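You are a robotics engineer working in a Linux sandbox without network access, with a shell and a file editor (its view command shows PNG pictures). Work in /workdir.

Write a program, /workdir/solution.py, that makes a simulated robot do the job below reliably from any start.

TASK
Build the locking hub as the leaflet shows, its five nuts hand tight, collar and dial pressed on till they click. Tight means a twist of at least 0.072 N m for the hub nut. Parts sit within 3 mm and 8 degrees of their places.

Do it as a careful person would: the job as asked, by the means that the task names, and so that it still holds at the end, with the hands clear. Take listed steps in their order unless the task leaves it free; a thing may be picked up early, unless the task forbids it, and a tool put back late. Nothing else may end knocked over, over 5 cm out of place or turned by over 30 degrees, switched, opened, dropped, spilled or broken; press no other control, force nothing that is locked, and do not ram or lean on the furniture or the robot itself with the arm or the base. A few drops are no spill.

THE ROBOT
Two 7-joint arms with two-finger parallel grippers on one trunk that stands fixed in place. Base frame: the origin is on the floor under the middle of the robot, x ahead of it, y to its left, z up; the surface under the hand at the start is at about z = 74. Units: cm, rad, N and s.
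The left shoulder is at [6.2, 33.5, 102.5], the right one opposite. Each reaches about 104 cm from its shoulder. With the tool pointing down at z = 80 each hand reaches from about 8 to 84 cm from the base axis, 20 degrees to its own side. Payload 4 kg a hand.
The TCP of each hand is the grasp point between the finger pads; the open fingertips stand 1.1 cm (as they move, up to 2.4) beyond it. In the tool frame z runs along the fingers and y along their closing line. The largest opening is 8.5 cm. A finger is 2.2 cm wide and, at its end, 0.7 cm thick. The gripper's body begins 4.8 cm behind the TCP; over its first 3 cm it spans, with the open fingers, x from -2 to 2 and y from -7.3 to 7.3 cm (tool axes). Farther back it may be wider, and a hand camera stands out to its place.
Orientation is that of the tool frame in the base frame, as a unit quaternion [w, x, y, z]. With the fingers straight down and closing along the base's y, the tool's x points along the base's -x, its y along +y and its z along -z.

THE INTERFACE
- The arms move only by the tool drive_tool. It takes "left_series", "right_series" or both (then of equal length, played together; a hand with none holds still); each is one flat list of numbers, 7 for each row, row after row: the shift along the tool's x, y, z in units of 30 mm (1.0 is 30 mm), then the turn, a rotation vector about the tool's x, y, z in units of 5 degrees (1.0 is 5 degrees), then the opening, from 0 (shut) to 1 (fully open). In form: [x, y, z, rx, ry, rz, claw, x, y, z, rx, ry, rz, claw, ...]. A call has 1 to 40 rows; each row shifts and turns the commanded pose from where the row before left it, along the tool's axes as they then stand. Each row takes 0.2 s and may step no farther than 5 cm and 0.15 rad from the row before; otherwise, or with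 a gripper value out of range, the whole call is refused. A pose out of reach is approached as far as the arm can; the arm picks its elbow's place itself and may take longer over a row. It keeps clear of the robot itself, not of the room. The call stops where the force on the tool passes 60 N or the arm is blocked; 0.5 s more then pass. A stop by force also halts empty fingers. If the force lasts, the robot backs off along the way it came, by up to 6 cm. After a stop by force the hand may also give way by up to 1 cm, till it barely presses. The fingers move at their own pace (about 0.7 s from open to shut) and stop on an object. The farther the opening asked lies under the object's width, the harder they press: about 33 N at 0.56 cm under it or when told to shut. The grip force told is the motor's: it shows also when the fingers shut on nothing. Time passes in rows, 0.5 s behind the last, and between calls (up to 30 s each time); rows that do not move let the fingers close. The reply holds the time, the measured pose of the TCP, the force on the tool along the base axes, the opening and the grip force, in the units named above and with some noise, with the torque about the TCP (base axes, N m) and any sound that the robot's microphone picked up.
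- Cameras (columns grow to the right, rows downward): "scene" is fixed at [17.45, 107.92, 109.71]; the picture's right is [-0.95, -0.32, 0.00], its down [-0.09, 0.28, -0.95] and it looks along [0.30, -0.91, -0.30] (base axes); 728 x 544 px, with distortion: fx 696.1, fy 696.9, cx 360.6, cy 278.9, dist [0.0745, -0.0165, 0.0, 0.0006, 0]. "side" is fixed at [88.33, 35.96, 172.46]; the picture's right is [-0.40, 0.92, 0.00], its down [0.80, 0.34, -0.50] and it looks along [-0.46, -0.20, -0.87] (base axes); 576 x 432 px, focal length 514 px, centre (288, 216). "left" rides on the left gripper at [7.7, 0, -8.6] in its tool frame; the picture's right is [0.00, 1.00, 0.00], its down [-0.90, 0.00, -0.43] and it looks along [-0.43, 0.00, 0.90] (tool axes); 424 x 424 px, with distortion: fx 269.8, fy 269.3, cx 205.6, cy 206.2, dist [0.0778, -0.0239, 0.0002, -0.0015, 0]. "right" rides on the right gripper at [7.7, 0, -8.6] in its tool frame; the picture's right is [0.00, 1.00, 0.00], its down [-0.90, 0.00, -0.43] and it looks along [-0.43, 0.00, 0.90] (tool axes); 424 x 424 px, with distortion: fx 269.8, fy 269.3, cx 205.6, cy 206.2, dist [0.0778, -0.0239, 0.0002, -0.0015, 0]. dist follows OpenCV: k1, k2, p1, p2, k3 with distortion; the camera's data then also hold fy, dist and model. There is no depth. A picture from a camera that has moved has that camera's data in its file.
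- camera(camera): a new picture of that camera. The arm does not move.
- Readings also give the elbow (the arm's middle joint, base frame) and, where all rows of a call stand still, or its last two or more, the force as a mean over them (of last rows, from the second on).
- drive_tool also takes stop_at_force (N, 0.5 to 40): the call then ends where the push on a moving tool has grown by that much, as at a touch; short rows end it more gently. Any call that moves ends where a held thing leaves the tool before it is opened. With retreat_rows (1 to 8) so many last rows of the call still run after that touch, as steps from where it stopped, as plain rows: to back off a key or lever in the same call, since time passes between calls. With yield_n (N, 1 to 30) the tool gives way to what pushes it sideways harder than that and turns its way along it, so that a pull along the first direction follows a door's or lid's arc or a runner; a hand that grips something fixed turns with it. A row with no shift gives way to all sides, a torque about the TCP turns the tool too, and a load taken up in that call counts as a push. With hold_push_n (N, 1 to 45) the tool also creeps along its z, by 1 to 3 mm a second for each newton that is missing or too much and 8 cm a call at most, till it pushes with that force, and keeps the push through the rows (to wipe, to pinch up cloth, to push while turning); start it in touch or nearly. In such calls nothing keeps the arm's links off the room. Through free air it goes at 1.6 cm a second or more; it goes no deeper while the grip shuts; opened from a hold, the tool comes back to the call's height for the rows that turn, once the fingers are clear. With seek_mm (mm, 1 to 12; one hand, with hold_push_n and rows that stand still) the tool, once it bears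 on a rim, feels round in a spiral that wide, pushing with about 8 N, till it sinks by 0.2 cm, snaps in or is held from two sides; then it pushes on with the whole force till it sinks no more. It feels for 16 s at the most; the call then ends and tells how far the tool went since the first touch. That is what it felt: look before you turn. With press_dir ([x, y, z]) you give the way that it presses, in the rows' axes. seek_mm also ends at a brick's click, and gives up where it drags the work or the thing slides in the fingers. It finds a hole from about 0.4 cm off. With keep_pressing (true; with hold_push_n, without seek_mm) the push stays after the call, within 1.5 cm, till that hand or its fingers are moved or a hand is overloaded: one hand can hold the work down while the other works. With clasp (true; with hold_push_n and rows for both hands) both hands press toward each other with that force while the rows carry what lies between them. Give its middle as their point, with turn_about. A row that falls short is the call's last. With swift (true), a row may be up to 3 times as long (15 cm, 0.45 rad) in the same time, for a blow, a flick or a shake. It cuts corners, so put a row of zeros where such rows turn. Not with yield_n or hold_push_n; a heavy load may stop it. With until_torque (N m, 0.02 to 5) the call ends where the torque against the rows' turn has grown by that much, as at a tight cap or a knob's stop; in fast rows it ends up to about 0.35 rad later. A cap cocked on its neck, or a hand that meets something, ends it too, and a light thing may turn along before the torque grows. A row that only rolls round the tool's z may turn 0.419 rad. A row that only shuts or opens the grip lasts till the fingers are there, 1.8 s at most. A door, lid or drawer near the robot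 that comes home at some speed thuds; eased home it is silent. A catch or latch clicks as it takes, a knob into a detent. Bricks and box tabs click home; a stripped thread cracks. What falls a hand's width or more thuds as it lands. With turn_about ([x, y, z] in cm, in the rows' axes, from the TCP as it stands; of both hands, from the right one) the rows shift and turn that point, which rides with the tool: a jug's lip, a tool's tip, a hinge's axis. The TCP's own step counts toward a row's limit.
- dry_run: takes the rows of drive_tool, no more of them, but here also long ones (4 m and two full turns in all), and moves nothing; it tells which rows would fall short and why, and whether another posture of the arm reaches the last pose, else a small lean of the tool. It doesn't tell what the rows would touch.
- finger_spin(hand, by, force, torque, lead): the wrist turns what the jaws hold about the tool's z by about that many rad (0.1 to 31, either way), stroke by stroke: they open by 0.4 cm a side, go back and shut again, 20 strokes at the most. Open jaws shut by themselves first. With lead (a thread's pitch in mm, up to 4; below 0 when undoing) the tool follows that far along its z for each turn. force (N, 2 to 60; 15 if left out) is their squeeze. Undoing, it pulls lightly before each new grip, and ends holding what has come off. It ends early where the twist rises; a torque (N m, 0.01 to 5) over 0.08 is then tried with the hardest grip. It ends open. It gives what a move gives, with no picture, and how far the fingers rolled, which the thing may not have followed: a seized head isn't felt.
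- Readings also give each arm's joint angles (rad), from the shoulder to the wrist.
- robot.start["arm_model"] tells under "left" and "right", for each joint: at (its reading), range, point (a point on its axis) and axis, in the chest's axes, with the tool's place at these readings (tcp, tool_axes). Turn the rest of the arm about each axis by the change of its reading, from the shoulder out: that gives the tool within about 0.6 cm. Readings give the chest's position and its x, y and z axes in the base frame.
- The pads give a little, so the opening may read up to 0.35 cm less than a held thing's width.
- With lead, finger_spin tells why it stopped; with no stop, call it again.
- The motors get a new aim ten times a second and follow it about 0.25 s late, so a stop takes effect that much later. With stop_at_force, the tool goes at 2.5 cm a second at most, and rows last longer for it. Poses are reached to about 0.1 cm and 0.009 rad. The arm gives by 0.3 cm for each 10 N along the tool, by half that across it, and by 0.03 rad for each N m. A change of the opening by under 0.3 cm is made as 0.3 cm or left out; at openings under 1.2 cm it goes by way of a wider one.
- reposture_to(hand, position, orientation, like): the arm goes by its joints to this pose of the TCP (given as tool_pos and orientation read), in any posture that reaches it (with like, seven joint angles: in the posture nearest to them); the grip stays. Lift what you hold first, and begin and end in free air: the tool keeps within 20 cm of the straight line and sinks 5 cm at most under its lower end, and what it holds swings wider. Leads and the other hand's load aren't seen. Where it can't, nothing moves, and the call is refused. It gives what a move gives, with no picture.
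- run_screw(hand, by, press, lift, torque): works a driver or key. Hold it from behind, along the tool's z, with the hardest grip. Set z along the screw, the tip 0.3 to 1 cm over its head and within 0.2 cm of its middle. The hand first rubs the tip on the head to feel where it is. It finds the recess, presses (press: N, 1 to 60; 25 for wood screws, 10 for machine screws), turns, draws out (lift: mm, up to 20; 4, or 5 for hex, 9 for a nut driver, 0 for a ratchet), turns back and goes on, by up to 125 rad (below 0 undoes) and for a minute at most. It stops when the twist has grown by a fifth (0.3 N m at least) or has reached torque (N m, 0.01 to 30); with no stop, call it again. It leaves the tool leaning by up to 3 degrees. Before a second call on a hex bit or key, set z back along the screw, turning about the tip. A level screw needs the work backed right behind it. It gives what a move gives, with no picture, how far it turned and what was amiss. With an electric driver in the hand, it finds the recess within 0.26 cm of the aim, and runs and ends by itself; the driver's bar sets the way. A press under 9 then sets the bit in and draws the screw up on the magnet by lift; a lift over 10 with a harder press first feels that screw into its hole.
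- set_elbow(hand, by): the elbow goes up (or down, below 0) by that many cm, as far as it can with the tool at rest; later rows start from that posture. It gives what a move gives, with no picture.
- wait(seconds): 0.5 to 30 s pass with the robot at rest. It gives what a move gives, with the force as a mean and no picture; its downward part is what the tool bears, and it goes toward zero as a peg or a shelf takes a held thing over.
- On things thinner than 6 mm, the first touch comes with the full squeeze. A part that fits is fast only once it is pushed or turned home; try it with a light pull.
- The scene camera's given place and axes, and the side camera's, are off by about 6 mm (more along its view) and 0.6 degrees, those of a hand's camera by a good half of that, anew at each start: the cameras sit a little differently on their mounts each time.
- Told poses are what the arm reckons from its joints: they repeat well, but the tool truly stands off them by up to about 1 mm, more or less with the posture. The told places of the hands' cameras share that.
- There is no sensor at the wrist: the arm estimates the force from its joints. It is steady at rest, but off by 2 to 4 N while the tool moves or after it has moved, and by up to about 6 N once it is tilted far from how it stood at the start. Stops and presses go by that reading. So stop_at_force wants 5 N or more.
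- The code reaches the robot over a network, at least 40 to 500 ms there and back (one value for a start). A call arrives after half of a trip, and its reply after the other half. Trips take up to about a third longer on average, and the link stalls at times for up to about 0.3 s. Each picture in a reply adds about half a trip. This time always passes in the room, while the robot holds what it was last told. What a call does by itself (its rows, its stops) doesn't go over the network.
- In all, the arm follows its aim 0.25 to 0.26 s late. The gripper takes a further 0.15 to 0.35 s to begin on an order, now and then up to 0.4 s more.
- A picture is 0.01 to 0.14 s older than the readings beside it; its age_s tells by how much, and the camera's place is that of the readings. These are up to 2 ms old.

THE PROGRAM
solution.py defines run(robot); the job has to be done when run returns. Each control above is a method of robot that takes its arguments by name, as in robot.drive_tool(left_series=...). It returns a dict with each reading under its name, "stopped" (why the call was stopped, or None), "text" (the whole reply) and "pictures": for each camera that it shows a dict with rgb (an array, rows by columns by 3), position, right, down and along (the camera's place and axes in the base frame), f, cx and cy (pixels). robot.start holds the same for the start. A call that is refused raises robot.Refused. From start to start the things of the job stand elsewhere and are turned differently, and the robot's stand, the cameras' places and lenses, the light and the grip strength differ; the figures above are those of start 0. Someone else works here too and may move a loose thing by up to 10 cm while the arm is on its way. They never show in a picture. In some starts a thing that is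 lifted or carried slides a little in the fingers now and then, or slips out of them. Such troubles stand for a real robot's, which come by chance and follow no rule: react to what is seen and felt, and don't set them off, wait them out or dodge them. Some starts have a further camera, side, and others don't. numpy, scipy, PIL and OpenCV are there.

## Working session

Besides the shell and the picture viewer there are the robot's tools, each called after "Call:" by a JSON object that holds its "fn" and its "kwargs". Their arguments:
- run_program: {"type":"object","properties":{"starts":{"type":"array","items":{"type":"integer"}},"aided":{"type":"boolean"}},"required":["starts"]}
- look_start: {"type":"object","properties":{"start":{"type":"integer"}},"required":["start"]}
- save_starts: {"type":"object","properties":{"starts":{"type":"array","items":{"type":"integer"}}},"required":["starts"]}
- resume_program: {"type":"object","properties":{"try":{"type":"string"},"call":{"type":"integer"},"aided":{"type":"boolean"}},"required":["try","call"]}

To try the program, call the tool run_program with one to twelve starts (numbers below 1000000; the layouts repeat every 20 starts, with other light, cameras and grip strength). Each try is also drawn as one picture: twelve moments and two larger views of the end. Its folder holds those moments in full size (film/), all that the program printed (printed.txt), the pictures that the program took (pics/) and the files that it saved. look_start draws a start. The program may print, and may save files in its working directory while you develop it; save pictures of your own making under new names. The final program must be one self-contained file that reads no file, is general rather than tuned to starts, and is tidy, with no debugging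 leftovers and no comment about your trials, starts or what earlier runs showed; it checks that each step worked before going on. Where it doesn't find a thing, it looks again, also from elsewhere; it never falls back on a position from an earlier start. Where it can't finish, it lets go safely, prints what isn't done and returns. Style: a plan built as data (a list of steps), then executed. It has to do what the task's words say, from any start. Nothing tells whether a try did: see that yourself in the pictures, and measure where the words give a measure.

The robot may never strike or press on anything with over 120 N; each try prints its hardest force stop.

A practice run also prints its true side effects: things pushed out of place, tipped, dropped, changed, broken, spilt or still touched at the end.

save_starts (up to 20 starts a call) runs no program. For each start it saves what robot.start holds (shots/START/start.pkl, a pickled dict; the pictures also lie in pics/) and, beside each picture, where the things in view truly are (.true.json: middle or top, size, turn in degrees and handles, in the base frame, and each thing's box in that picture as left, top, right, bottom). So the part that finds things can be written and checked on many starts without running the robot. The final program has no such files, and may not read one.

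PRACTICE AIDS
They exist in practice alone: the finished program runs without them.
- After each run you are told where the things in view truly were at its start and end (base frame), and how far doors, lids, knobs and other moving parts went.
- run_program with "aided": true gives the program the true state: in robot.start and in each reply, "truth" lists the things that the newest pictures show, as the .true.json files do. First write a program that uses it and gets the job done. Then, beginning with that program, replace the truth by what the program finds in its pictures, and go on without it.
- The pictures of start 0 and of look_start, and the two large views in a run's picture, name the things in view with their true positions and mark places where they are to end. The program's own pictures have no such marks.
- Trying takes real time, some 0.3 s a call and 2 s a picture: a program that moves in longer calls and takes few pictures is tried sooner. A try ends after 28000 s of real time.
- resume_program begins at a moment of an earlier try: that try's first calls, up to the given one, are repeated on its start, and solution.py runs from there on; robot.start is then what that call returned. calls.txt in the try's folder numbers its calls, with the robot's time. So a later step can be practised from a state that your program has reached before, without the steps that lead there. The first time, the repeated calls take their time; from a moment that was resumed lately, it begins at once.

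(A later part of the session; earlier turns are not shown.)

```bash
cd /workdir && cat src/36_lost.py; cat dev/hooks.py dev/x3.py dev/chaos.txt dev/build.py dev/ev.py dev/tr.py dev/sub.py
```

```text
# ----------------------------------------------------------------------------- finding a part however it lies

def ground(things, xy):
    """How high upright things stand at these places."""
    tops = np.full(xy.shape[:-1], TABLE)
    for thing in things:
        local = (xy - thing.pose[:2]) @ turn_z(thing.pose[5])[:2, :2]
        for solid in thing.solids:
            tops = np.maximum(tops, (solid.margin(local) < -0.05) * (thing.pose[2] + solid.z1))
    return tops


def orientations(part, step):
    spins = np.arange(0, part.period - 0.1, 0.35) if part in (NUT, DIAL) else [0.0]
    most = math.pi / 2 if part.reversible else math.pi
    for tilt in np.linspace(0, most, round(most / step) + 1):
        for azimuth in np.linspace(0, 2 * math.pi, max(1, round(2 * math.pi * math.sin(tilt) / step)), False):
            for spin in spins:
                pose = np.r_[0.0, 0.0, 0.0, polar(tilt, azimuth), azimuth + spin]
                yield pose - np.r_[part.middle(pose), 0.0, 0.0, 0.0]


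def rests(part, tops, spots, cell):
    """For each orientation about its middle: the spots (cells of `tops`) over which the part would rest
    with support on all sides, and its middle's height there."""
    body, sides = np.r_[part.filling, part.hull], polar(1.0, np.arange(8) * math.pi / 4)
    for pose in orientations(part, 1.15 * cell / part.radius):
        points = to_world(pose, body)
        points = points[np.argsort(points[:, 2])]
        offsets = np.round(points[:, :2] / cell).astype(int) @ (tops.shape[1], 1)
        offsets, lowest = np.unique(offsets, return_index=True)
        points = points[lowest].astype(np.float32)
        lifts = tops.take(offsets[:, None] + spots) - points[:, 2:]
        height = lifts.max(0)
        support = np.min([lifts[side].max(0) for side in sides @ points[:, :2].T > -0.4 * cell], 0)
        stable = height - support < 0.6 * cell
        if stable.any():
            yield pose, stable, height[stable]


def beyond(picture, things):
    """The picture for what may lie on or behind the things, and a mask of where their own edges are not."""
    new = np.ones(picture.clear.shape, np.uint8)
    for thing in things:
        picture = picture.behind(thing.solids, thing.pose)
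    for thing in things:
        _, pixels, _ = picture.edges([solid.showing("tibjs") for solid in thing.solids], thing.pose, 1.0)
        new[tuple(np.round(pixels).astype(int).T[::-1])] = 0
    return picture, cv2.erode(new, np.ones((3, 3), np.uint8))


def edge_maps(picture, new, reach):
    """For each of six directions, how clearly an edge runs that way within `reach` pixels of each pixel."""
    pixels = np.stack(np.meshgrid(*map(np.arange, new.shape[::-1])), -1)
    contrast = np.array([picture.contrast(pixels, normal) for normal in polar(1.0, np.arange(6) * math.pi / 6)])
    clarity = np.maximum(contrast - np.roll(contrast, 3, 0) - 0.015, 0)
    disc = (np.linalg.norm(square(reach, 1), axis=-1) < reach + 0.5).astype(np.uint8)
    maps = np.array([cv2.dilate(each / (each + 0.08) * new * (picture.clear > 0), disc) for each in clarity], np.float32)
    return maps - 0.5 * maps.mean(0)


def likely_rests(part, views, things, place, span):
    """The resting poses whose edges lie best on the pictures', on a coarse grid and unlike each other."""
    cell = max(0.25, part.radius / 8)
    grid = place[:2] + square(span + part.radius + part.height, cell)
    tops = ground(things, grid)
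    level = with_z(grid, tops + part.height / 2)
    tinted = np.mean([picture.sample(picture.tint(*part.colours), picture.project(level)) for picture, _ in views], 0)
    tinted = cv2.dilate(tinted, np.ones((17, 17) if part.radius > 1 else (7, 7), np.uint8))
    spots = np.flatnonzero((tinted > 0.4) & (np.linalg.norm(grid - place[:2], axis=-1) <= span))
    maps = [edge_maps(picture, new, round(0.55 * cell * picture.focal[0] / length(picture.camera()[0] - place)))
            for picture, new in views]
    found = []
    for pose, stable, heights in rests(part, tops.astype(np.float32), spots, cell) if len(spots) else ():
        middles = with_z(grid.reshape(-1, 2)[spots[stable]], heights)
        scores = []
        for (picture, _), clarity in zip(views, maps):
            points, along = edges_seen(part.wire, to_local(pose, picture.camera()[0] - place), 2 * cell)
            some = slice(0, None, len(points) // 40 + 1)
            points = to_world(pose, points[some])
            run = picture.project(place + points + 0.01 * along[some] @ axes_of(pose).T) - picture.project(place + points)
            way = np.round(np.arctan2(run[:, 1], run[:, 0]) * 6 / math.pi + 3).astype(int) % 6
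            pixels = np.round(picture.project(middles[:, None] + points)).astype(int).clip(0, len(picture.clear) - 1)
            scores.append(clarity[way, pixels[..., 1], pixels[..., 0]].sum(1) / (len(points) + 2))
        score = np.average(np.sort(scores, 0), 0, np.arange(1, len(views) + 1))
        found += [(score[k], middles[k], pose + np.r_[middles[k], 0, 0, 0]) for k in np.argsort(-score)[:20]]
    chosen = np.zeros((0, 6))
    for _, middle, pose in sorted(found, key=lambda each: -each[0]):
        apart, axis = np.linalg.norm(chosen[:, :3] - middle, axis=1), axes_of(pose)[:, 2]
        alike = (apart < 4 * cell) & (chosen[:, 3:] @ axis > 0.94)
        if len(chosen) < 48 and alike.sum() < 2 and (apart < 10 * cell).sum() < (16 if span > 8 else 36):
            chosen = np.r_[chosen, [np.r_[middle, axis]]]
            yield pose


def toothed(picture, pose):
    """How clearly the gear's 24 teeth show where this pose puts them: 1 or more if as well as they should."""
    angles = np.linspace(0, 2 * math.pi, 192, False)
    face = GEAR.solids[0].z1 * (to_local(pose, picture.camera()[0])[2] > 0.5)
    level = picture.sample(picture.rgb, picture.project(to_world(pose, with_z(polar(2.68, angles), face)))).mean(1)
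    return abs(np.mean(np.log(level + 10) * np.exp(24j * angles))) / (0.03 + 0.11 * abs(axes_of(pose)[2, 2]))


def settle(part, views, guess, free=1.0):
    """Fits a pose near a guess. Tells how well edges that are no other thing's, and colours, bear it out."""
    spread = np.array([0.4, 0.4, 0.4 * free, 0.3 * free, 0.3 * free, 0.3 * bool(part.period)])
    pictures = [picture.within(guess) for picture, _ in views]
    pose = compose(guess, fit(pictures, part.wire, np.zeros(6), spread, reaches=(5.0, 3.0, 2.0, 1.5))[0])
    hits, tints = [], []
    for picture, new in views:
        points, pixels, _, weight = picture.match(part.wire, pose, 1.5)
        near = np.linalg.norm(pixels - picture.project(to_world(pose, points)), axis=1) < 0.9
        hits += list(np.minimum(3 * weight, 1) * near * (0.3 + 0.7 * picture.sample(new, pixels, cv2.INTER_NEAREST)))
        tints.append(picture.sample(picture.tint(*part.colours), picture.project(to_world(pose, part.filling))).mean())
    teeth = 0.5 + 0.5 * max(toothed(picture, pose) for picture, _ in views) if part is GEAR else 1.0
    return pose, sum(hits) / (len(hits) + 20) * min(np.mean(tints) / 0.6, 1.0) * min(teeth, 1.0)


def lettered(pictures, pose):
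    """Whether the cover's upper face shows its white lettering."""
    angles = np.linspace(0, 2 * math.pi, 200)
    face = to_world(pose, with_z(np.concatenate([polar(radius, angles) for radius in (3.0, 3.2, 3.4, 3.6)]), COVER.height))
    levels = [picture.sample(picture.soft, picture.project(face)).mean(1) + 10 for picture in pictures]
    return np.median([np.mean(level > 1.7 * np.median(level)) for level in levels]) > 0.04


def overturned(part, pose, z):
    """Upside down, about the point on its axis at this height."""
    return compose(pose, np.array([0.0, 0.0, 2 * z, math.pi, 0.0, 0.0]))


def search_lost(part, pictures, things, place, span, seat):
    """The part as it rests on or beside the things within `span` of a place, or on its seat there.
    Its trust is over 1 by as much as the pictures bear it out."""
    around = place[:2] + square(span + 5.0, 2.0).reshape(-1, 2)
    things = [thing for thing in things if min(thing.room(with_z(around, thing.pose[2]))) < 2.0]
    views = [beyond(picture, things) for picture in pictures]

    def tried(guess):
        pose, share = settle(part, views, guess)
        points = to_world(pose, part.filling)
        dbg('  cand', part.middle(guess), round(np.degrees(lean_of(guess))), '->', to_world(pose, [0, 0, part.height / 2]), round(np.degrees(lean_of(pose))), share) if VERBOSE else 0  #DEV
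        return share - np.mean(points[:, 2] < ground(things, points[:, :2]) - 0.25), tuple(pose)

    guesses = [seat if length(seat[:2] - place[:2]) < span else make_pose(place), *likely_rests(part, views, things, place, span)]
    share, pose = max(map(tried, guesses))
    other_ways = [overturned(part, np.array(pose), z) for z in (part.middle(np.zeros(6))[2], part.height / 2)]
    share, pose = max((share, pose), *(tried(spun(way, angle))
                                       for way in other_ways for angle in np.arange(0, part.period + 0.01, 0.3)))
    pose = np.array(pose)
    if (part.reversible or part is COVER) and lean_of(pose) > math.pi / 2:
        pose = overturned(part, pose, part.height / 2)
    if lean_of(pose) * part.radius < 0.16:
        level = make_pose(part.middle(pose), pose[2], pose[5])
        support = ground(things, to_world(level, part.filling[part.filling[:, 2] < 0.01])[:, :2]).max()
        level[2] = support if abs(support - level[2]) < 0.35 else level[2]
        pose = settle(part, views, level, 0.0)[0] * [1, 1, 1, 0, 0, 1]
    if part is COVER and lean_of(pose) < 1.0 and not lettered(pictures, pose):
        pose = overturned(part, pose, part.height / 2)
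    return Thing(part.solids, pose, part, 1.0 + max(share, 0.0))
VERBOSE=False
import pickle as _pickle, os as _os
_TRUTH=[None]; _N=[0]; _CALLS=[0]; _T=[0.0]
np.set_printoptions(suppress=True,linewidth=250,precision=3,legacy='1.25')
_LOG=open('motion.txt','a')
def log(h,options):
    r=h.reply; _CALLS[0]+=1; _T[0]=r['t']
    print('c%d t%.1f'%(_CALLS[0],r['t']),h.name[0],'pose',h.pose,'err',h.pose-getattr(h,'goal',h.pose),'gap',h.gap,'F',r.get(h.name+'_wrist_force'),r.get(h.name+'_grip_force'),'q',r[h.name+'_joint angles'],options,'|',said(r),file=_LOG,flush=True)
def keep(h,reply):
    _CALLS[0]+=1
    shot=dict(reply['pictures'][h.name]); T=_TRUTH[0]=reply.get('truth')
    _pickle.dump(dict(pictures={h.name:shot},hand=h.name,pose=h.pose.copy(),gap=h.gap,mount=h.mount.copy(),t=h.reply['t'],truth=T,hub=h.hub,part=h.part and h.part.name,held=h.held,call=_CALLS[0]),open('p%03d.pkl'%_N[0],'wb'))
    print('c%d   pic'%_CALLS[0],_N[0],file=_LOG,flush=True); _N[0]+=1
    if T and h.part:
        for t in T:
            if t['name']==h.part.name and length(np.array(t['centre'])-h.pose[:3])<8:
                print('# true in hand',to_local(h.pose,np.array(t['centre']))-[0,0,h.part.height/2],'tilt',t.get('tilt'),'yaw',round(wrap(np.radians(t['yaw'])-h.pose[5]),3),file=_LOG,flush=True)
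def dbg(*a):
    print('# [%d]'%(_N[0]-1),*[np.round(x,3) if isinstance(x,(np.ndarray,float,np.floating)) else str(x).replace('array','').replace('  ',' ') for x in a],file=_LOG,flush=True)
def said(r): return ' '.join(l for l in r['text'].split('\n') if not l.startswith(('left_','right_','left j','right j','chest','t:','truth')))[:300]
def stamp(job,step,trouble=None):
    print('## call',_CALLS[0],'t',_T[0],step.title,'TROUBLE %s'%trouble if trouble else '',file=_LOG,flush=True)
    if not trouble:
        idx=lambda st:PLAN.index(st)
        b=job.bench
        S=dict(step=idx(step),calls=_CALLS[0],surveys=job.surveys,hand=job.hands.index(job.hand),hands=[(h.mount,h.hub,None,h.opening) for h in job.hands],
               bench=b and dict(hub=b.hub.pose,built=[idx(s) for s in b.built],others=[(t.part and t.part.name,t.pose,t.trust,t.post,None if t.part else 'rack' if t.solids is RACK else t.solids[0].corners[0,1]) for t in b.others],posts=list(b.posts),bare=np.packbits(b.bare)))
        _pickle.dump(S,open('state%04d.pkl'%_CALLS[0],'wb'))
def resume(job,left):
    f='/workdir/dev/resume.txt'
    if job.hands[0].robot.start['t']<1 or not _os.path.exists(f): return left
    S=_pickle.load(open(open(f).read().strip(),'rb')); _CALLS[0]=S['calls']; job.surveys=S['surveys']; job.hand=job.hands[S['hand']]
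    for h,(m,hub,aim,o) in zip(job.hands,S['hands']): h.mount,h.hub,h.opening=m,hub,o
    B=S['bench']; b=job.bench=Bench(B['hub']); P={p.name:p for p in STOCK}
    for k in B['built']: b.build(PLAN[k])
    for n,pose,tr,post,x in B['others']:
        t=Thing(P[n].solids,pose,P[n],tr,post) if n else Thing(RACK,pose) if isinstance(x,str) else Thing(leaflet_stand(x),pose)
        if not n and not isinstance(x,str): b.leaflet=t
        if isinstance(x,str): b.rack=t
        b.others.append(t)
    b.posts={k:v for k,v in b.posts.items() if k in B['posts']}; b.bare=np.unpackbits(B['bare'])[:GRID[...,0].size].reshape(GRID.shape[:2])>0
    return PLAN[S['step']:]

def pack_things(things): return [(t.part and t.part.name,t.pose,None if t.part else 'rack' if t.solids is RACK else ('hub',[(type(s).__name__,s.__dict__) for s in t.solids])) for t in things]
def note_search(step,hand,pictures,things,place,span,pose,share):
    T=[t for t in _TRUTH[0] or [] if t['name']==step.part.name]; c=to_world(pose,[0,0,step.part.height/2]); _S=1
    t=min(T,key=lambda t:length(t['centre']-c),default=None)
    dbg('search',step.part.name,np.array(place),span,'found',c,'tilt',round(np.degrees(lean_of(pose))),share,'true',t and (t['centre'],t['tilt']))
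    _pickle.dump(dict(part=step.part.name,site=step.site,pics=list(range(_N[0]-len(pictures),_N[0])),things=pack_things(things),place=place,span=span,pose=pose,share=share,hub=hand.hub),open('s%03d.pkl'%_N[0],'wb'))
_CH=dict(arm=False,done=set(),rng=None,steps=range(1,7),p=0.8,last=7)
exec(open('/workdir/dev/chaos.txt').read())
_drive=Hand.drive; _offer=Job.offer; _run=run
def drive(self,rows,**o):
    if _CH['arm'] and self.part and not o and len(rows)>=4 and length(np.array(rows)[:,:2].sum(0))>0.5:
        _CH['arm']=False; k=_CH['rng'].integers(0,len(rows)-1); n=len(rows)
        rows=[list(r) for r in rows[:k+3]]
        for r in rows[k:]: r[6]=min(1,(self.width+2)/8.5)
        _drive(self,rows); _drive(self,[[0]*7]); dbg('CHAOS',self.part.name,k,n,self.pose[:3]-self.hub[:3]); return "the held thing left the tool"
    return _drive(self,rows,**o)
def offer(self,hand,step,*a):
    k=PLAN.index(step)
    _CH['arm']=k in _CH['steps'] and k not in _CH['done'] and _CH['rng'].random()<_CH['p']; _CH['done'].add(k)
    try: return _offer(self,hand,step,*a)
    finally: _CH['arm']=False
Hand.drive=drive; Job.offer=offer
def run(robot):
    _CH['rng']=np.random.default_rng(int(robot.start['pictures']['scene']['rgb'].astype(int).sum())%100000)
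    if 'keep' in _CH: PLAN[:]=[PLAN[k] for k in _CH['keep']]
    _run(robot)
_fetch=Job.fetch
def fetch(self,step):
    k=PLAN.index(step)
    if k in _CH.get('flip',()) and ('f',k) not in _CH['done']:
        _CH['done'].add(('f',k)); _CH['done'].add(k); th=self.reach_for(self.bench.loose(step.part)).thing; self.free_hands()
        th.pose=overturned(step.part,th.pose,step.part.height/2); th.trust=1.9; dbg('CHAOS flip',step.part.name)
    return _fetch(self,step)
Job.fetch=fetch
_CH.update(steps=range(7,18),p=0.5,flip=(2,6,12))
import sys,glob
final='--final' in sys.argv
extra=[a for a in sys.argv[1:] if not a.startswith('--')]
fs=sorted(glob.glob('/workdir/src/[0-9]*.py'))
s=''.join(open(f).read() for f in fs)
if final: s=''.join(l for l in s.splitlines(True) if not l.rstrip().endswith('#DEV'))
else: s+='\n'+open('/workdir/dev/hooks.py').read()+''.join('\n'+open('/workdir/dev/'+e).read() for e in extra)
open('/workdir/solution.py','w').write(s.rstrip()+'\n')
compile(s,'solution.py','exec'); print(len(s.splitlines()),'lines')
import sys,re,glob
for d in sorted(sum([glob.glob(f'/workdir/runs/{a}*') for a in sys.argv[1:] if a[0]!='-'],[])):
    print('==',d.split('/')[-1])
    for l in open(d+'/motion.txt'):
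        l=re.sub(r'\s+',' ',l).replace('[ ','[').replace(' ]',']')
        l=re.sub(r'(\d\.\d)\d+(?=[ \],])',lambda m:m[0] if float(m[0])<1 and False else m[0][:len(m[1])+1],l)
        if 'TROUBLE' in l: print(' T',re.sub(r'## call (\d+) t [\d.]+ (\w+ \w+).* TROUBLE',r'c\1 \2:',l)[:130]) if 'left the f' not in l or '-a' in sys.argv else 0
        elif 'CHAOS' in l: print(l[2:].replace('CHAOS','DROP'))
        elif ' search ' in l:
            m=re.match(r'# (\[\d+\]) search \w+ (\w+) (\[.*?\]) ([\d.]+) found (\[.*?\]) tilt (\d+) ([-\d.]+) true (.*)',l)
            if float(m[7])>.25 or '-a' in sys.argv: print('  ',m[1],'span',m[4],m[5],m[6],'sh',m[7],m[8])
        elif ' grasp ' in l and 'True' in l: print('  ',l[2:].replace('grasp ','g ').replace('True ',''))
import sys,re
def short(l):
    l=re.sub(r'\s+',' ',l.strip()).replace('[ ','[').replace(' ]',']')
    l=l.replace("the force on the tool changed by as much as was asked; the commanded pose now lies on the row's line, as far along as the tool got",'touch').replace("; the commanded pose is now the measured one",'').replace("(1 is at the shoulder)",'').replace("out of reach, approached as far as the arm can",'OOR')
    if '-q' not in sys.argv: l=re.sub(r' q \[[^\]]*\]','',l)
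    return l[:260]
if __name__=='__main__':
    L=open(f'/workdir/runs/{sys.argv[1]}/motion.txt').read().splitlines(); n=int(sys.argv[2]); which=[int(a) for a in sys.argv[3:] if a.isdigit()]
    T=[k for k,l in enumerate(L) if 'TROUBLE' in l]
    for j,k in enumerate(T):
        if which and j not in which: continue
        print('-----',sys.argv[1],j)
        for l in [l for l in L[:k+1] if ' pic ' not in l and '] ? ' not in l][-n-1:]: print(short(l))
def sub(f,a,b,n=1):
    f='/workdir/src/'+f if '/' not in f else f
    s=open(f).read(); assert s.count(a)>=1,(f,a); open(f,'w').write(s.replace(a,b) if n==0 else s.replace(a,b,n))
```

```bash
cd /workdir && ls runs | tail -20; python dev/ev.py 021 | cut -c1-170 | head -150
```

```text
019_start84
019_start85
019_start86
019_start87
019_start88
019_start89
020_start90
020_start91
020_start92
020_start93
020_start94
020_start95
021_start100
021_start101
021_start96
021_start97
021_start98
021_start99
022_start97
022_start99
== 021_start100
[25] DROP flip drive gear 
   [25] g left [60.69 11.87 76.84 0.20 -0.14 0.96] 5.30 5.6 
   [29] span 5.08 [62.99 49.09 76.83] 92 sh 0.72 ([63.0, 49.2, 76.7], 90) 
   [29] g left [63.01 49.05 78.12 -0.22 -0.10 5.15] 0.68 5.6 
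   [33] span 5.08 [61.45 48.93 75.2] 0 sh 0.75 ([61.4, 49.0, 75.2], 0) 
   [58] span 3.4 [40.38 23.11 74.4] 0 sh 0.82 ([40.4, 23.1, 74.4], 0) 
 T c204 retaining collar: the retaining collar is not where it was seen 
   [70] span 3.4 [45.92 24.14 74.4] 0 sh 0.85 ([45.9, 24.2, 74.4], 0) 
[84] DROP flip hub cover 
   [84] g left [36.47 50.98 76.44 -0. 0. 2.06] 6.15 3.45 
   [94] span 6.88 [50.59 44.48 74.6] 0 sh 0.80 ([50.6, 44.5, 74.6], 0) 
[109] DROP stud spacer 15 19 [1.45 2.76 15.07] 
   [119] span 13.0 [48.78 10.99 83.35] 0 sh 0.40 ([48.8, 11.0, 83.1], 176) 
   [123] span 2.0 [48.76 11.02 83.35] 0 sh 0.45 ([48.8, 11.0, 83.1], 176) 
   [127] span 11.0 [58.70 -20.05 75.17] 90 sh 0.43 ([50.0, -20.1, 77.2], 0) 
   [131] span 2.0 [57.68 -20.51 75.00] 85 sh 0.34 ([50.0, -20.1, 77.2], 0) 
 T c437 spacer onto: no hand can get at it 
   [145] span 13.0 [48.75 11.01 83.35] 0 sh 0.41 ([48.8, 11.0, 83.1], 176) 
   [149] span 2.0 [48.71 11.01 83.35] 0 sh 0.38 ([48.8, 11.0, 83.1], 176) 
   [157] span 2.0 [42.43 -10.49 76.15] 66 sh 0.33 ([50.5, -7.3, 77.2], 0) 
 T c495 spacer onto: no hand can get at it 
   [171] span 13.0 [48.75 11.00 83.35] 0 sh 0.40 ([48.8, 11.0, 83.1], 176) 
   [175] span 2.0 [48.76 10.98 83.35] 0 sh 0.45 ([48.8, 11.0, 83.1], 176) 
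 T c545 spacer onto: no hand can get at it 
   [193] span 13.0 [48.76 11.02 83.35] 0 sh 0.43 ([48.8, 11.0, 83.1], 176) 
   [197] span 2.0 [48.75 11.03 83.35] 0 sh 0.47 ([48.8, 11.0, 83.1], 176) 
   [201] span 11.0 [48.73 -23.35 76.12] 84 sh 0.32 ([50.0, -20.1, 77.2], 0) 
   [205] span 2.0 [47.70 -21.96 76.37] 70 sh 0.26 ([50.0, -20.1, 77.2], 0) 
 T c603 spacer onto: no hand can get at it 
== 021_start101
[25] DROP flip drive gear 
   [25] g left [26.98 22.22 76.58 0.61 -0.33 1.08] 4.40 5.6 
   [29] span 5.08 [58.32 44.54 75.10] 178 sh 0.71 ([58.3, 44.6, 75.2], 180) 
   [29] g left [58.63 43.77 76.47 0.65 0.26 1.95] 4.29 5.6 
   [33] span 5.08 [57.43 45.90 75.2] 0 sh 0.64 ([57.4, 45.9, 75.2], 0) 
[59] DROP flip hub cover 
   [59] g left [39.86 48.06 76.52 0.64 0.27 1.97] 6.09 3.45 
 T c245 hub cover: the hub cover is not where it was set down 
   [73] span 6.88 [72.03 29.03 74.56] 2 sh 0.72 ([72.0, 29.0, 74.6], 0) 
   [73] g left [68.39 29.38 76.43 -0. 0. 1.47] 0.86 3.45 
   [77] span 7.91 [57.03 30.99 74.6] 0 sh 0.75 ([57.0, 31.0, 74.6], 0) 
[92] DROP stud spacer 6 20 [8.58 -8.77 14.71] 
   [102] span 2.34 [64.76 -7.30 74.25] 0 sh 0.60 ([64.8, -7.3, 74.2], 0) 
[111] DROP stud spacer 8 23 [3.31 -14.30 14.68] 
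   [125] span 11.0 [51.14 -4.80 75.85] 0 sh 0.62 ([51.1, -4.8, 76.0], 0) 
   [129] span 2.0 [51.09 -4.80 75.85] 0 sh 0.74 ([51.1, -4.8, 76.0], 0) 
   [130] g right [51.27 -4.93 78.17 -0. 0. -0.97] 2.09 1.7 
   [135] span 2.92 [41.94 -12.34 74.25] 0 sh 0.60 ([42.0, -12.3, 74.2], 0) 
[156] DROP flip hub nut 
   [156] g right [37.31 -5.71 76.73 -0.18 -0.17 -0.82] 6.09 1.6 
   [160] span 2.88 [30.53 -6.81 74.85] 13 sh 0.39 ([30.6, -6.9, 74.7], 98) 
 T c577 nut onto: the hub nut is not where it was set down 
   [170] span 2.3 [30.59 -6.94 74.65] 0 sh 0.40 ([30.6, -6.9, 74.7], 98) 
   [174] span 13.0 [46.56 7.96 84.87] 75 sh 0.35 ([49.1, 1.3, 74.6], 0) 
   [178] span 2.0 [46.53 8.35 84.26] 101 sh 0.35 ([49.1, 1.3, 74.6], 0) 
   [182] span 11.0 [65.66 -9.81 77.65] 93 sh 0.27 ([57.6, 5.3, 74.6], 0) 
   [186] span 2.0 [67.02 -9.59 80.83] 97 sh 0.33 ([57.6, 5.3, 74.6], 0) 
 T c650 nut onto: the hub nut is not where it was seen 
   [202] span 2.3 [30.42 5.64 74.65] 0 sh 0.70 ([30.4, 5.7, 74.6], 0) 
   [206] span 2.3 [30.52 -6.87 74.95] 14 sh 0.40 ([30.6, -6.9, 74.7], 98) 
   [210] span 13.0 [46.53 7.64 84.23] 105 sh 0.41 ([49.1, 1.3, 74.6], 0) 
   [214] span 2.0 [46.02 8.03 85.06] 106 sh 0.33 ([49.1, 1.3, 74.6], 0) 
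   [235] span 2.3 [35.08 7.90 74.65] 99 sh 0.60 ([35.0, 8.0, 74.7], 98) 
   [239] span 2.3 [30.52 -6.91 74.95] 15 sh 0.40 ([30.6, -6.9, 74.7], 98) 
   [243] span 3.12 [69.82 -6.64 83.14] 97 sh 0.38 ([57.6, 5.3, 74.6], 0) 
   [247] span 13.0 [46.72 7.90 84.88] 73 sh 0.33 ([49.1, 1.3, 74.6], 0) 
   [251] span 2.0 [46.3 8.38 84.10] 101 sh 0.37 ([49.1, 1.3, 74.6], 0) 
   [255] span 11.0 [65.79 -12.72 80.63] 94 sh 0.33 ([57.6, 5.3, 74.6], 0) 
   [259] span 2.0 [65.97 -10.94 77.49] 95 sh 0.29 ([57.6, 5.3, 74.6], 0) 
   [263] g right [34.69 8.26 76.73 -0.17 -0.18 -0.75] 1.86 1.6 
 T c825 nut onto: the right hand fell short 
 T c828 nut onto: the right hand fell short 
== 021_start96
[25] DROP flip drive gear 
   [25] g left [38.62 5.30 76.57 0.42 -0.55 0.64] 4.40 5.6 
   [35] span 4.3 [39.75 6.08 75.2] 0 sh 0.72 ([39.8, 6.1, 75.2], 0) 
 T c107 drive gear: the drive gear is not where it was seen 
   [46] span 4.3 [34.62 11.24 75.2] 0 sh 0.75 ([34.7, 11.3, 75.2], 0) 
[72] DROP flip hub cover 
   [72] g left [38.40 43.12 76.45 -0. 0. 1.82] 6.15 3.45 
 T c256 hub cover: the hub cover is not where it was set down 
   [86] span 6.88 [41.92 31.35 74.6] 180 sh 0.83 ([42.0, 31.4, 74.6], 180) 
   [86] g left [38.24 31.17 76.55 0.24 -0.02 1.48] 6.09 3.45 
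 T c302 hub cover: the hub cover is not where it was set down 
   [100] span 6.88 [52.24 25.36 74.6] 180 sh 0.82 ([52.3, 25.4, 74.6], 180) 
   [100] g left [48.68 26.34 76.55 0.23 -0.09 1.16] 6.09 3.45 
 T c349 hub cover: the hub cover is not where it was set down 
   [114] span 6.0 [51.20 19.49 78.85] 123 sh 0.64 ([51.2, 19.5, 78.8], 124) 
   [114] g left [54.69 20.73 80.72 -0. 0. 1.74] 4.07 3.45 
   [118] span 7.91 [49.59 25.34 74.6] 180 sh 0.81 ([49.6, 25.4, 74.6], 180) 
   [118] g left [45.91 25.63 76.55 0.24 -0.05 1.35] 6.09 3.45 
 T c418 hub cover: the hub cover is not where it was set down 
 T c459 hub cover: it is not in sight 
== 021_start97
[25] DROP flip drive gear 
   [25] g left [42.94 44.85 76.58 0.69 -0.07 1.46] 4.40 5.6 
   [29] span 5.08 [46.51 57.39 75.24] 174 sh 0.70 None 
   [29] g left [46.89 56.67 76.60 0.61 0.34 2.07] 4.20 5.7 
   [33] span 5.08 [45.79 58.90 75.2] 0 sh 0.76 ([45.8, 58.9, 75.2], 0) 
[59] DROP flip hub cover 
   [59] g left [59.5 44.29 76.55 0.24 0.04 1.74] 6.09 3.45 
 T c249 hub cover: the hub cover is not where it was set down 
   [73] span 6.88 [49.57 38.07 74.6] 0 sh 0.79 ([49.6, 38.0, 74.6], 0) 
[82] DROP stud spacer 11 15 [3.85 -1.21 15.14] 
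   [92] span 13.0 [50.45 1.92 84.27] 18 sh 0.53 ([50.4, 2.0, 84.0], 0) 
   [96] span 2.0 [50.46 1.96 84.05] 0 sh 0.50 ([50.4, 2.0, 84.0], 0) 
   [97] g left [50.42 1.94 86.37 -0. 0. 3.32] 2.09 1.7 
   [102] span 2.92 [50.97 22.08 74.25] 0 sh 0.67 ([51.0, 22.1, 74.2], 0) 
[123] DROP stud spacer 6 9 [-3.72 -2.57 15.37] 
   [133] span 13.0 [44.84 1.83 84.24] 20 sh 0.47 ([44.9, 1.8, 84.0], 0) 
   [137] span 2.0 [44.94 1.80 84.05] 0 sh 0.51 ([44.9, 1.8, 84.0], 0) 
   [138] g left [44.86 1.80 86.37 -0. 0. 2.05] 2.09 1.7 
   [143] span 2.92 [44.98 22.05 74.25] 0 sh 0.65 ([45.0, 22.0, 74.2], 0) 
[152] DROP stud spacer 5 12 [-0.59 -13.25 14.67] 
   [162] span 13.0 [40.18 -4.30 76.66] 80 sh 0.28 ([46.6, -8.2, 76.0], 0) 
   [166] span 2.0 [41.69 -3.46 75.23] 71 sh 0.33 ([46.6, -8.2, 76.0], 0) 
   [170] span 11.0 [46.64 -8.08 75.85] 0 sh 0.81 ([46.6, -8.2, 76.0], 0) 
   [174] span 2.0 [46.59 -8.09 75.85] 0 sh 0.82 ([46.6, -8.2, 76.0], 0) 
   [175] g right [45.99 -8.13 78.17 -0. 0. -3.18] 2.99 1.7 
   [180] span 2.92 [58.63 -20.05 74.25] 0 sh 0.74 ([58.6, -20.1, 74.2], 0) 
[188] DROP flip hub nut 
   [188] g right [37.94 -23.14 76.73 -0.24 0.01 -1.64] 6.09 1.6 
   [192] span 2.88 [41.48 -30.93 74.69] 178 sh 0.75 ([41.4, -30.9, 74.6], 180) 
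   [192] g right [41.48 -30.93 76.49 -0. 0. -1.46] 5.88 1.6 
   [196] span 2.88 [40.75 -29.78 74.98] 13 sh 0.41 ([40.7, -29.8, 74.7], 98) 
   [196] g right [40.75 -29.78 76.77 -0. 0. -0.83] 0.77 1.6 
   [200] span 2.88 [40.48 -30.75 74.76] 104 sh 0.65 ([40.5, -30.7, 74.7], 98) 
   [200] g right [40.97 -30.79 76.69 0.02 0.24 -3.22] 1.66 1.6 
 T c732 nut onto: the hub nut is not where it was set down 
   [214] span 2.3 [36.87 -33.69 74.71] 96 sh 0.64 ([36.8, -33.7, 74.7], 98) 
   [214] g right [36.87 -33.69 76.51 -0. 0. -2.07] 1.40 1.6 
   [218] span 2.88 [42.07 -36.52 74.65] 0 sh 0.77 ([42.0, -36.5, 74.6], 0) 
== 021_start98
[25] DROP flip drive gear 
   [25] g right [36.69 0.63 76.57 -0.46 -0.52 -0.71] 4.40 5.6 
   [29] span 5.08 [33.43 9.21 75.21] 179 sh 0.7 ([33.4, 9.3, 75.2], 180) 
   [29] g left [32.84 8.59 76.59 0.50 -0.48 0.81] 4.43 5.6 
 T c101 drive gear: the fingers shut to 0.0 cm, which does not fit the drive gear 
   [39] span 5.37 [36.72 0.50 75.22] 179 sh 0.72 None 
   [39] g left [36.08 -0.04 76.6 0.46 -0.52 0.71] 4.41 5.6 
 T c137 drive gear: the left hand fell short 
 T c140 drive gear: the left hand fell short 
   [49] span 4.87 [38.44 16.40 75.22] 179 sh 0.73 ([38.4, 16.4, 75.2], 180) 
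   [49] g left [38.02 15.66 76.60 0.60 -0.34 1.05] 4.43 5.6 
 T c174 drive gear: the left hand fell short 
 T c177 drive gear: the left hand fell short 
== 021_start99
[25] DROP flip drive gear 
   [25] g left [34.69 15.60 76.57 0.39 -0.57 0.60] 4.40 5.6 
```

```bash
cd /workdir && for d in runs/021_start97 runs/021_start101 runs/021_start96 runs/021_start100; do grep -A5 ' landing ' $d/motion.txt | python -c "
import sys,re
sys.path.insert(0,'dev')
L=sys.stdin.read().split('--\n')
for b in L:
    ls=b.splitlines()
    m=re.findall(r'[-\d.]+',ls[0].split('landing')[1])
    import math
    lean=math.hypot(float(m[3]),float(m[4]))
    if lean<0.5: continue
    print('planned z',m[2],'lean %.2f'%lean,'part',m[8:11])
    for l in ls[1:]:
        if 'stop_at_force\': 7' in l or True:
            mm=re.search(r'pose \[(.*?)\] err.*gap ([\d.]+) F (\[.*?\]).*\] (\{.*\}) \|(.*)',l)
            if mm: print('    z',mm[1].split()[2],'gap',mm[2],'F',mm[3],mm[4],mm[5][:50])
"; done | head -90
```

```text
planned z 77.085 lean 1.40 part ['76.497', '0.828', '0.628']
    z 81.39 gap 5.45 F [-0.2, 1.2, -5.4] {}  
    z 81.71 gap 5.45 F [-3.7, -0.6, -4.1] {}  
    z 78.59 gap 5.45 F [0.3, -1.4, -3.8] {'stop_at_force': 8}  
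    z 77.65 gap 5.45 F [-3.0, -2.1, -0.3] {'stop_at_force': 7}  stopped in row 8 (left hand): the force on the to
    z 77.77 gap 6.16 F [-0.9, 0.3, -1.4] {}  
planned z 77.062 lean 1.35 part ['76.394', '0.733', '0.721']
    z 81.65 gap 5.55 F [0.7, 0.4, -3.8] {}  
    z 81.82 gap 5.55 F [-1.4, 0.4, -2.8] {}  
    z 78.54 gap 5.55 F [-1.8, -1.7, -4.7] {'stop_at_force': 8}  
    z 77.24 gap 5.55 F [-1.5, -1.1, -2.4] {'stop_at_force': 7}  stopped in row 10 (left hand): the force on the t
    z 77.25 gap 6.28 F [-0.2, -2.0, -0.8] {}  
planned z 79.38 lean 1.55 part ['79.231', '1.074', '0.801']
    z 81.71 gap 3.48 F [0.8, -1.8, -3.4] {}  
    z 84.05 gap 3.48 F [1.0, 0.5, -5.4] {}  
    z 80.9 gap 3.48 F [-2.6, -1.6, -3.5] {'stop_at_force': 8}  
    z 79.29 gap 3.48 F [-2.2, -0.2, -0.4] {'stop_at_force': 7}  stopped in row 12 (left hand): the force on the t
    z 79.27 gap 4.2 F [-2.6, -1.0, -3.8] {}  
planned z 75.801 lean 1.30 part ['75.21', '-1.588', '0.059']
    z 81.5 gap 1.48 F [-1.2, 0.1, -1.2] {}  
    z 80.5 gap 1.48 F [-3.4, -1.4, 0.4] {}  
    z 77.32 gap 1.48 F [-3.1, -0.3, 0.7] {'stop_at_force': 8}  
    z 76.75 gap 1.48 F [-2.6, 0.3, 2.3] {'stop_at_force': 7}  stopped in row 6 (right hand): the force on the t
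    z 76.75 gap 2.16 F [-2.7, 0.5, 3.0] {}  
planned z 75.801 lean 1.30 part ['75.473', '-1.853', '0.229']
    z 81.14 gap 1.59 F [-1.0, -0.1, 0.2] {}  
    z 80.51 gap 1.59 F [-2.9, -0.7, -0.2] {}  
    z 77.29 gap 1.59 F [-4.2, -0.8, 0.8] {'stop_at_force': 8}  
    z 76.81 gap 1.59 F [-3.9, 0.0, 2.4] {'stop_at_force': 7}  stopped in row 6 (right hand): the force on the t
    z 76.82 gap 2.24 F [-3.8, -1.1, 2.2] {}  
planned z 75.801 lean 1.30 part ['74.63', '-0.21', '0.164']
    z 81.39 gap 1.59 F [-0.9, -0.4, 0.6] {}  
    z 80.48 gap 1.59 F [-2.7, -0.6, -0.5] {}  
    z 77.34 gap 1.59 F [-2.8, -0.5, -0.5] {'stop_at_force': 8}  
    z 76.75 gap 1.59 F [-3.0, 0.1, 1.1] {'stop_at_force': 7}  stopped in row 7 (right hand): the force on the t
    z 76.8 gap 2.28 F [-3.5, 0.1, 2.1] {}  
planned z 75.801 lean 1.30 part ['74.749', '-0.363', '0.09']
    z 81.15 gap 1.59 F [-1.5, -0.5, -0.3] {}  
    z 80.54 gap 1.59 F [-3.2, 0.8, -0.6] {}  
    z 77.27 gap 1.59 F [-3.6, -0.9, -0.4] {'stop_at_force': 8}  
    z 76.72 gap 1.59 F [-3.5, -0.4, 1.5] {'stop_at_force': 7}  stopped in row 6 (right hand): the force on the t
    z 76.75 gap 2.24 F [-3.6, -0.2, 3.7] {}  
planned z 77.085 lean 1.40 part ['76.427', '1.005', '0.297']
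    z 81.45 gap 5.39 F [1.5, 0.0, 0.0] {}  
    z 81.71 gap 5.39 F [-3.0, -1.4, -2.8] {}  
    z 78.52 gap 5.39 F [-1.6, -0.9, 0.0] {'stop_at_force': 8}  
    z 77.72 gap 5.39 F [-1.7, -1.3, 1.4] {'stop_at_force': 7}  stopped in row 8 (left hand): the force on the to
    z 77.77 gap 6.16 F [-2.2, -0.1, 3.1] {}  
planned z 77.085 lean 1.40 part ['76.356', '0.943', '0.343']
    z 81.61 gap 5.52 F [2.7, 0.5, -0.4] {}  
    z 81.96 gap 5.52 F [-2.6, -0.5, -2.5] {}  
    z 78.54 gap 5.52 F [-2.7, -0.8, -2.4] {'stop_at_force': 8}  
    z 77.75 gap 5.52 F [-0.8, -1.7, 0.1] {'stop_at_force': 7}  stopped in row 8 (left hand): the force on the to
    z 77.79 gap 6.27 F [-0.5, -0.9, 3.0] {}  
planned z 78.415 lean 1.45 part ['78.488', '0.932', '0.324']
    z 82.03 gap 3.41 F [3.2, 0.0, -1.8] {}  
    z 83.44 gap 3.41 F [-2.5, -1.4, -2.9] {}  
    z 79.95 gap 3.41 F [-1.4, -0.3, -2.2] {'stop_at_force': 8}  
    z 78.21 gap 3.37 F [-2.2, -0.3, -1.1] {'stop_at_force': 7}  stopped in row 12 (left hand): the force on the t
    z 78.24 gap 4.2 F [-1.7, -0.8, 1.2] {}  
planned z 75.801 lean 1.30 part ['75.169', '-1.586', '-0.118']
    z 81.92 gap 1.28 F [1.3, 1.5, 0.0] {}  
    z 80.39 gap 1.28 F [2.7, 1.9, 0.0] {}  
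    z 77.41 gap 1.28 F [0.7, 0.5, -0.3] {'stop_at_force': 8}  
    z 76.79 gap 1.28 F [2.7, 1.6, -0.5] {'stop_at_force': 7}  stopped in row 6 (right hand): the force on the t
    z 76.85 gap 2.0 F [0.8, 1.4, 1.4] {}  
planned z 75.801 lean 1.30 part ['74.596', '-0.036', '0.183']
    z 85. gap 1.61 F [0.6, 0.7, 1.3] {}  
    z 81.07 gap 1.61 F [1.8, -0.3, 2.9] {}  right hand out of reach, approached as far as the
    z 81.1 gap 1.61 F [1.9, -0.3, 3.0] {}  right hand out of reach, approached as far as the
    z 81.09 gap 2.29 F [1.9, -0.4, 3.0] {}  
    z 83.38 gap 2.29 F [3.6, -1.1, 2.0] {}  
    z 92.11 gap 2.29 F [1.6, 1.0, 2.4] {}  
planned z 79.444 lean 1.55 part ['79.394', '1.061', '1.181']
    z 81.47 gap 3.47 F [0.3, 1.4, -4.2] {}  
    z 84.05 gap 3.47 F [0.9, -0.1, -2.5] {}  
    z 80.88 gap 3.47 F [0.7, 0.8, -1.4] {'stop_at_force': 8}  
    z 79.43 gap 3.47 F [0.2, 2.3, 0.1] {'stop_at_force': 7}  stopped in row 11 (left hand): the force on the t
    z 79.44 gap 4.19 F [0.1, 2.7, -0.3] {}  
planned z 79.438 lean 1.55 part ['79.238', '1.193', '0.62']
    z 81.54 gap 3.52 F [-0.3, 1.7, -5.0] {}  
    z 84.09 gap 3.52 F [-1.0, -0.4, -0.8] {}  
    z 80.85 gap 3.52 F [0.1, 0.4, 0.0] {'stop_at_force': 8}  
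    z 79.34 gap 3.52 F [1.4, 0.7, 0.6] {'stop_at_force': 7}  stopped in row 12 (left hand): the force on the t
    z 79.3 gap 4.24 F [0.6, 0.5, -0.7] {}  
planned z 79.449 lean 1.55 part ['79.228', '1.288', '0.403']
    z 88.81 gap 3.47 F [-0.4, 2.0, -4.5] {}  
    z 84.13 gap 3.47 F [2.0, -0.8, -1.6] {}  
    z 80.86 gap 3.47 F [1.2, 2.0, -0.9] {'stop_at_force': 8}  
    z 79.47 gap 3.44 F [1.4, 0.7, 1.7] {'stop_at_force': 7}  stopped in row 11 (left hand): the force on the tException ignored on flushing sys.stdout:
BrokenPipeError: [Errno 32] Broken pipe
```

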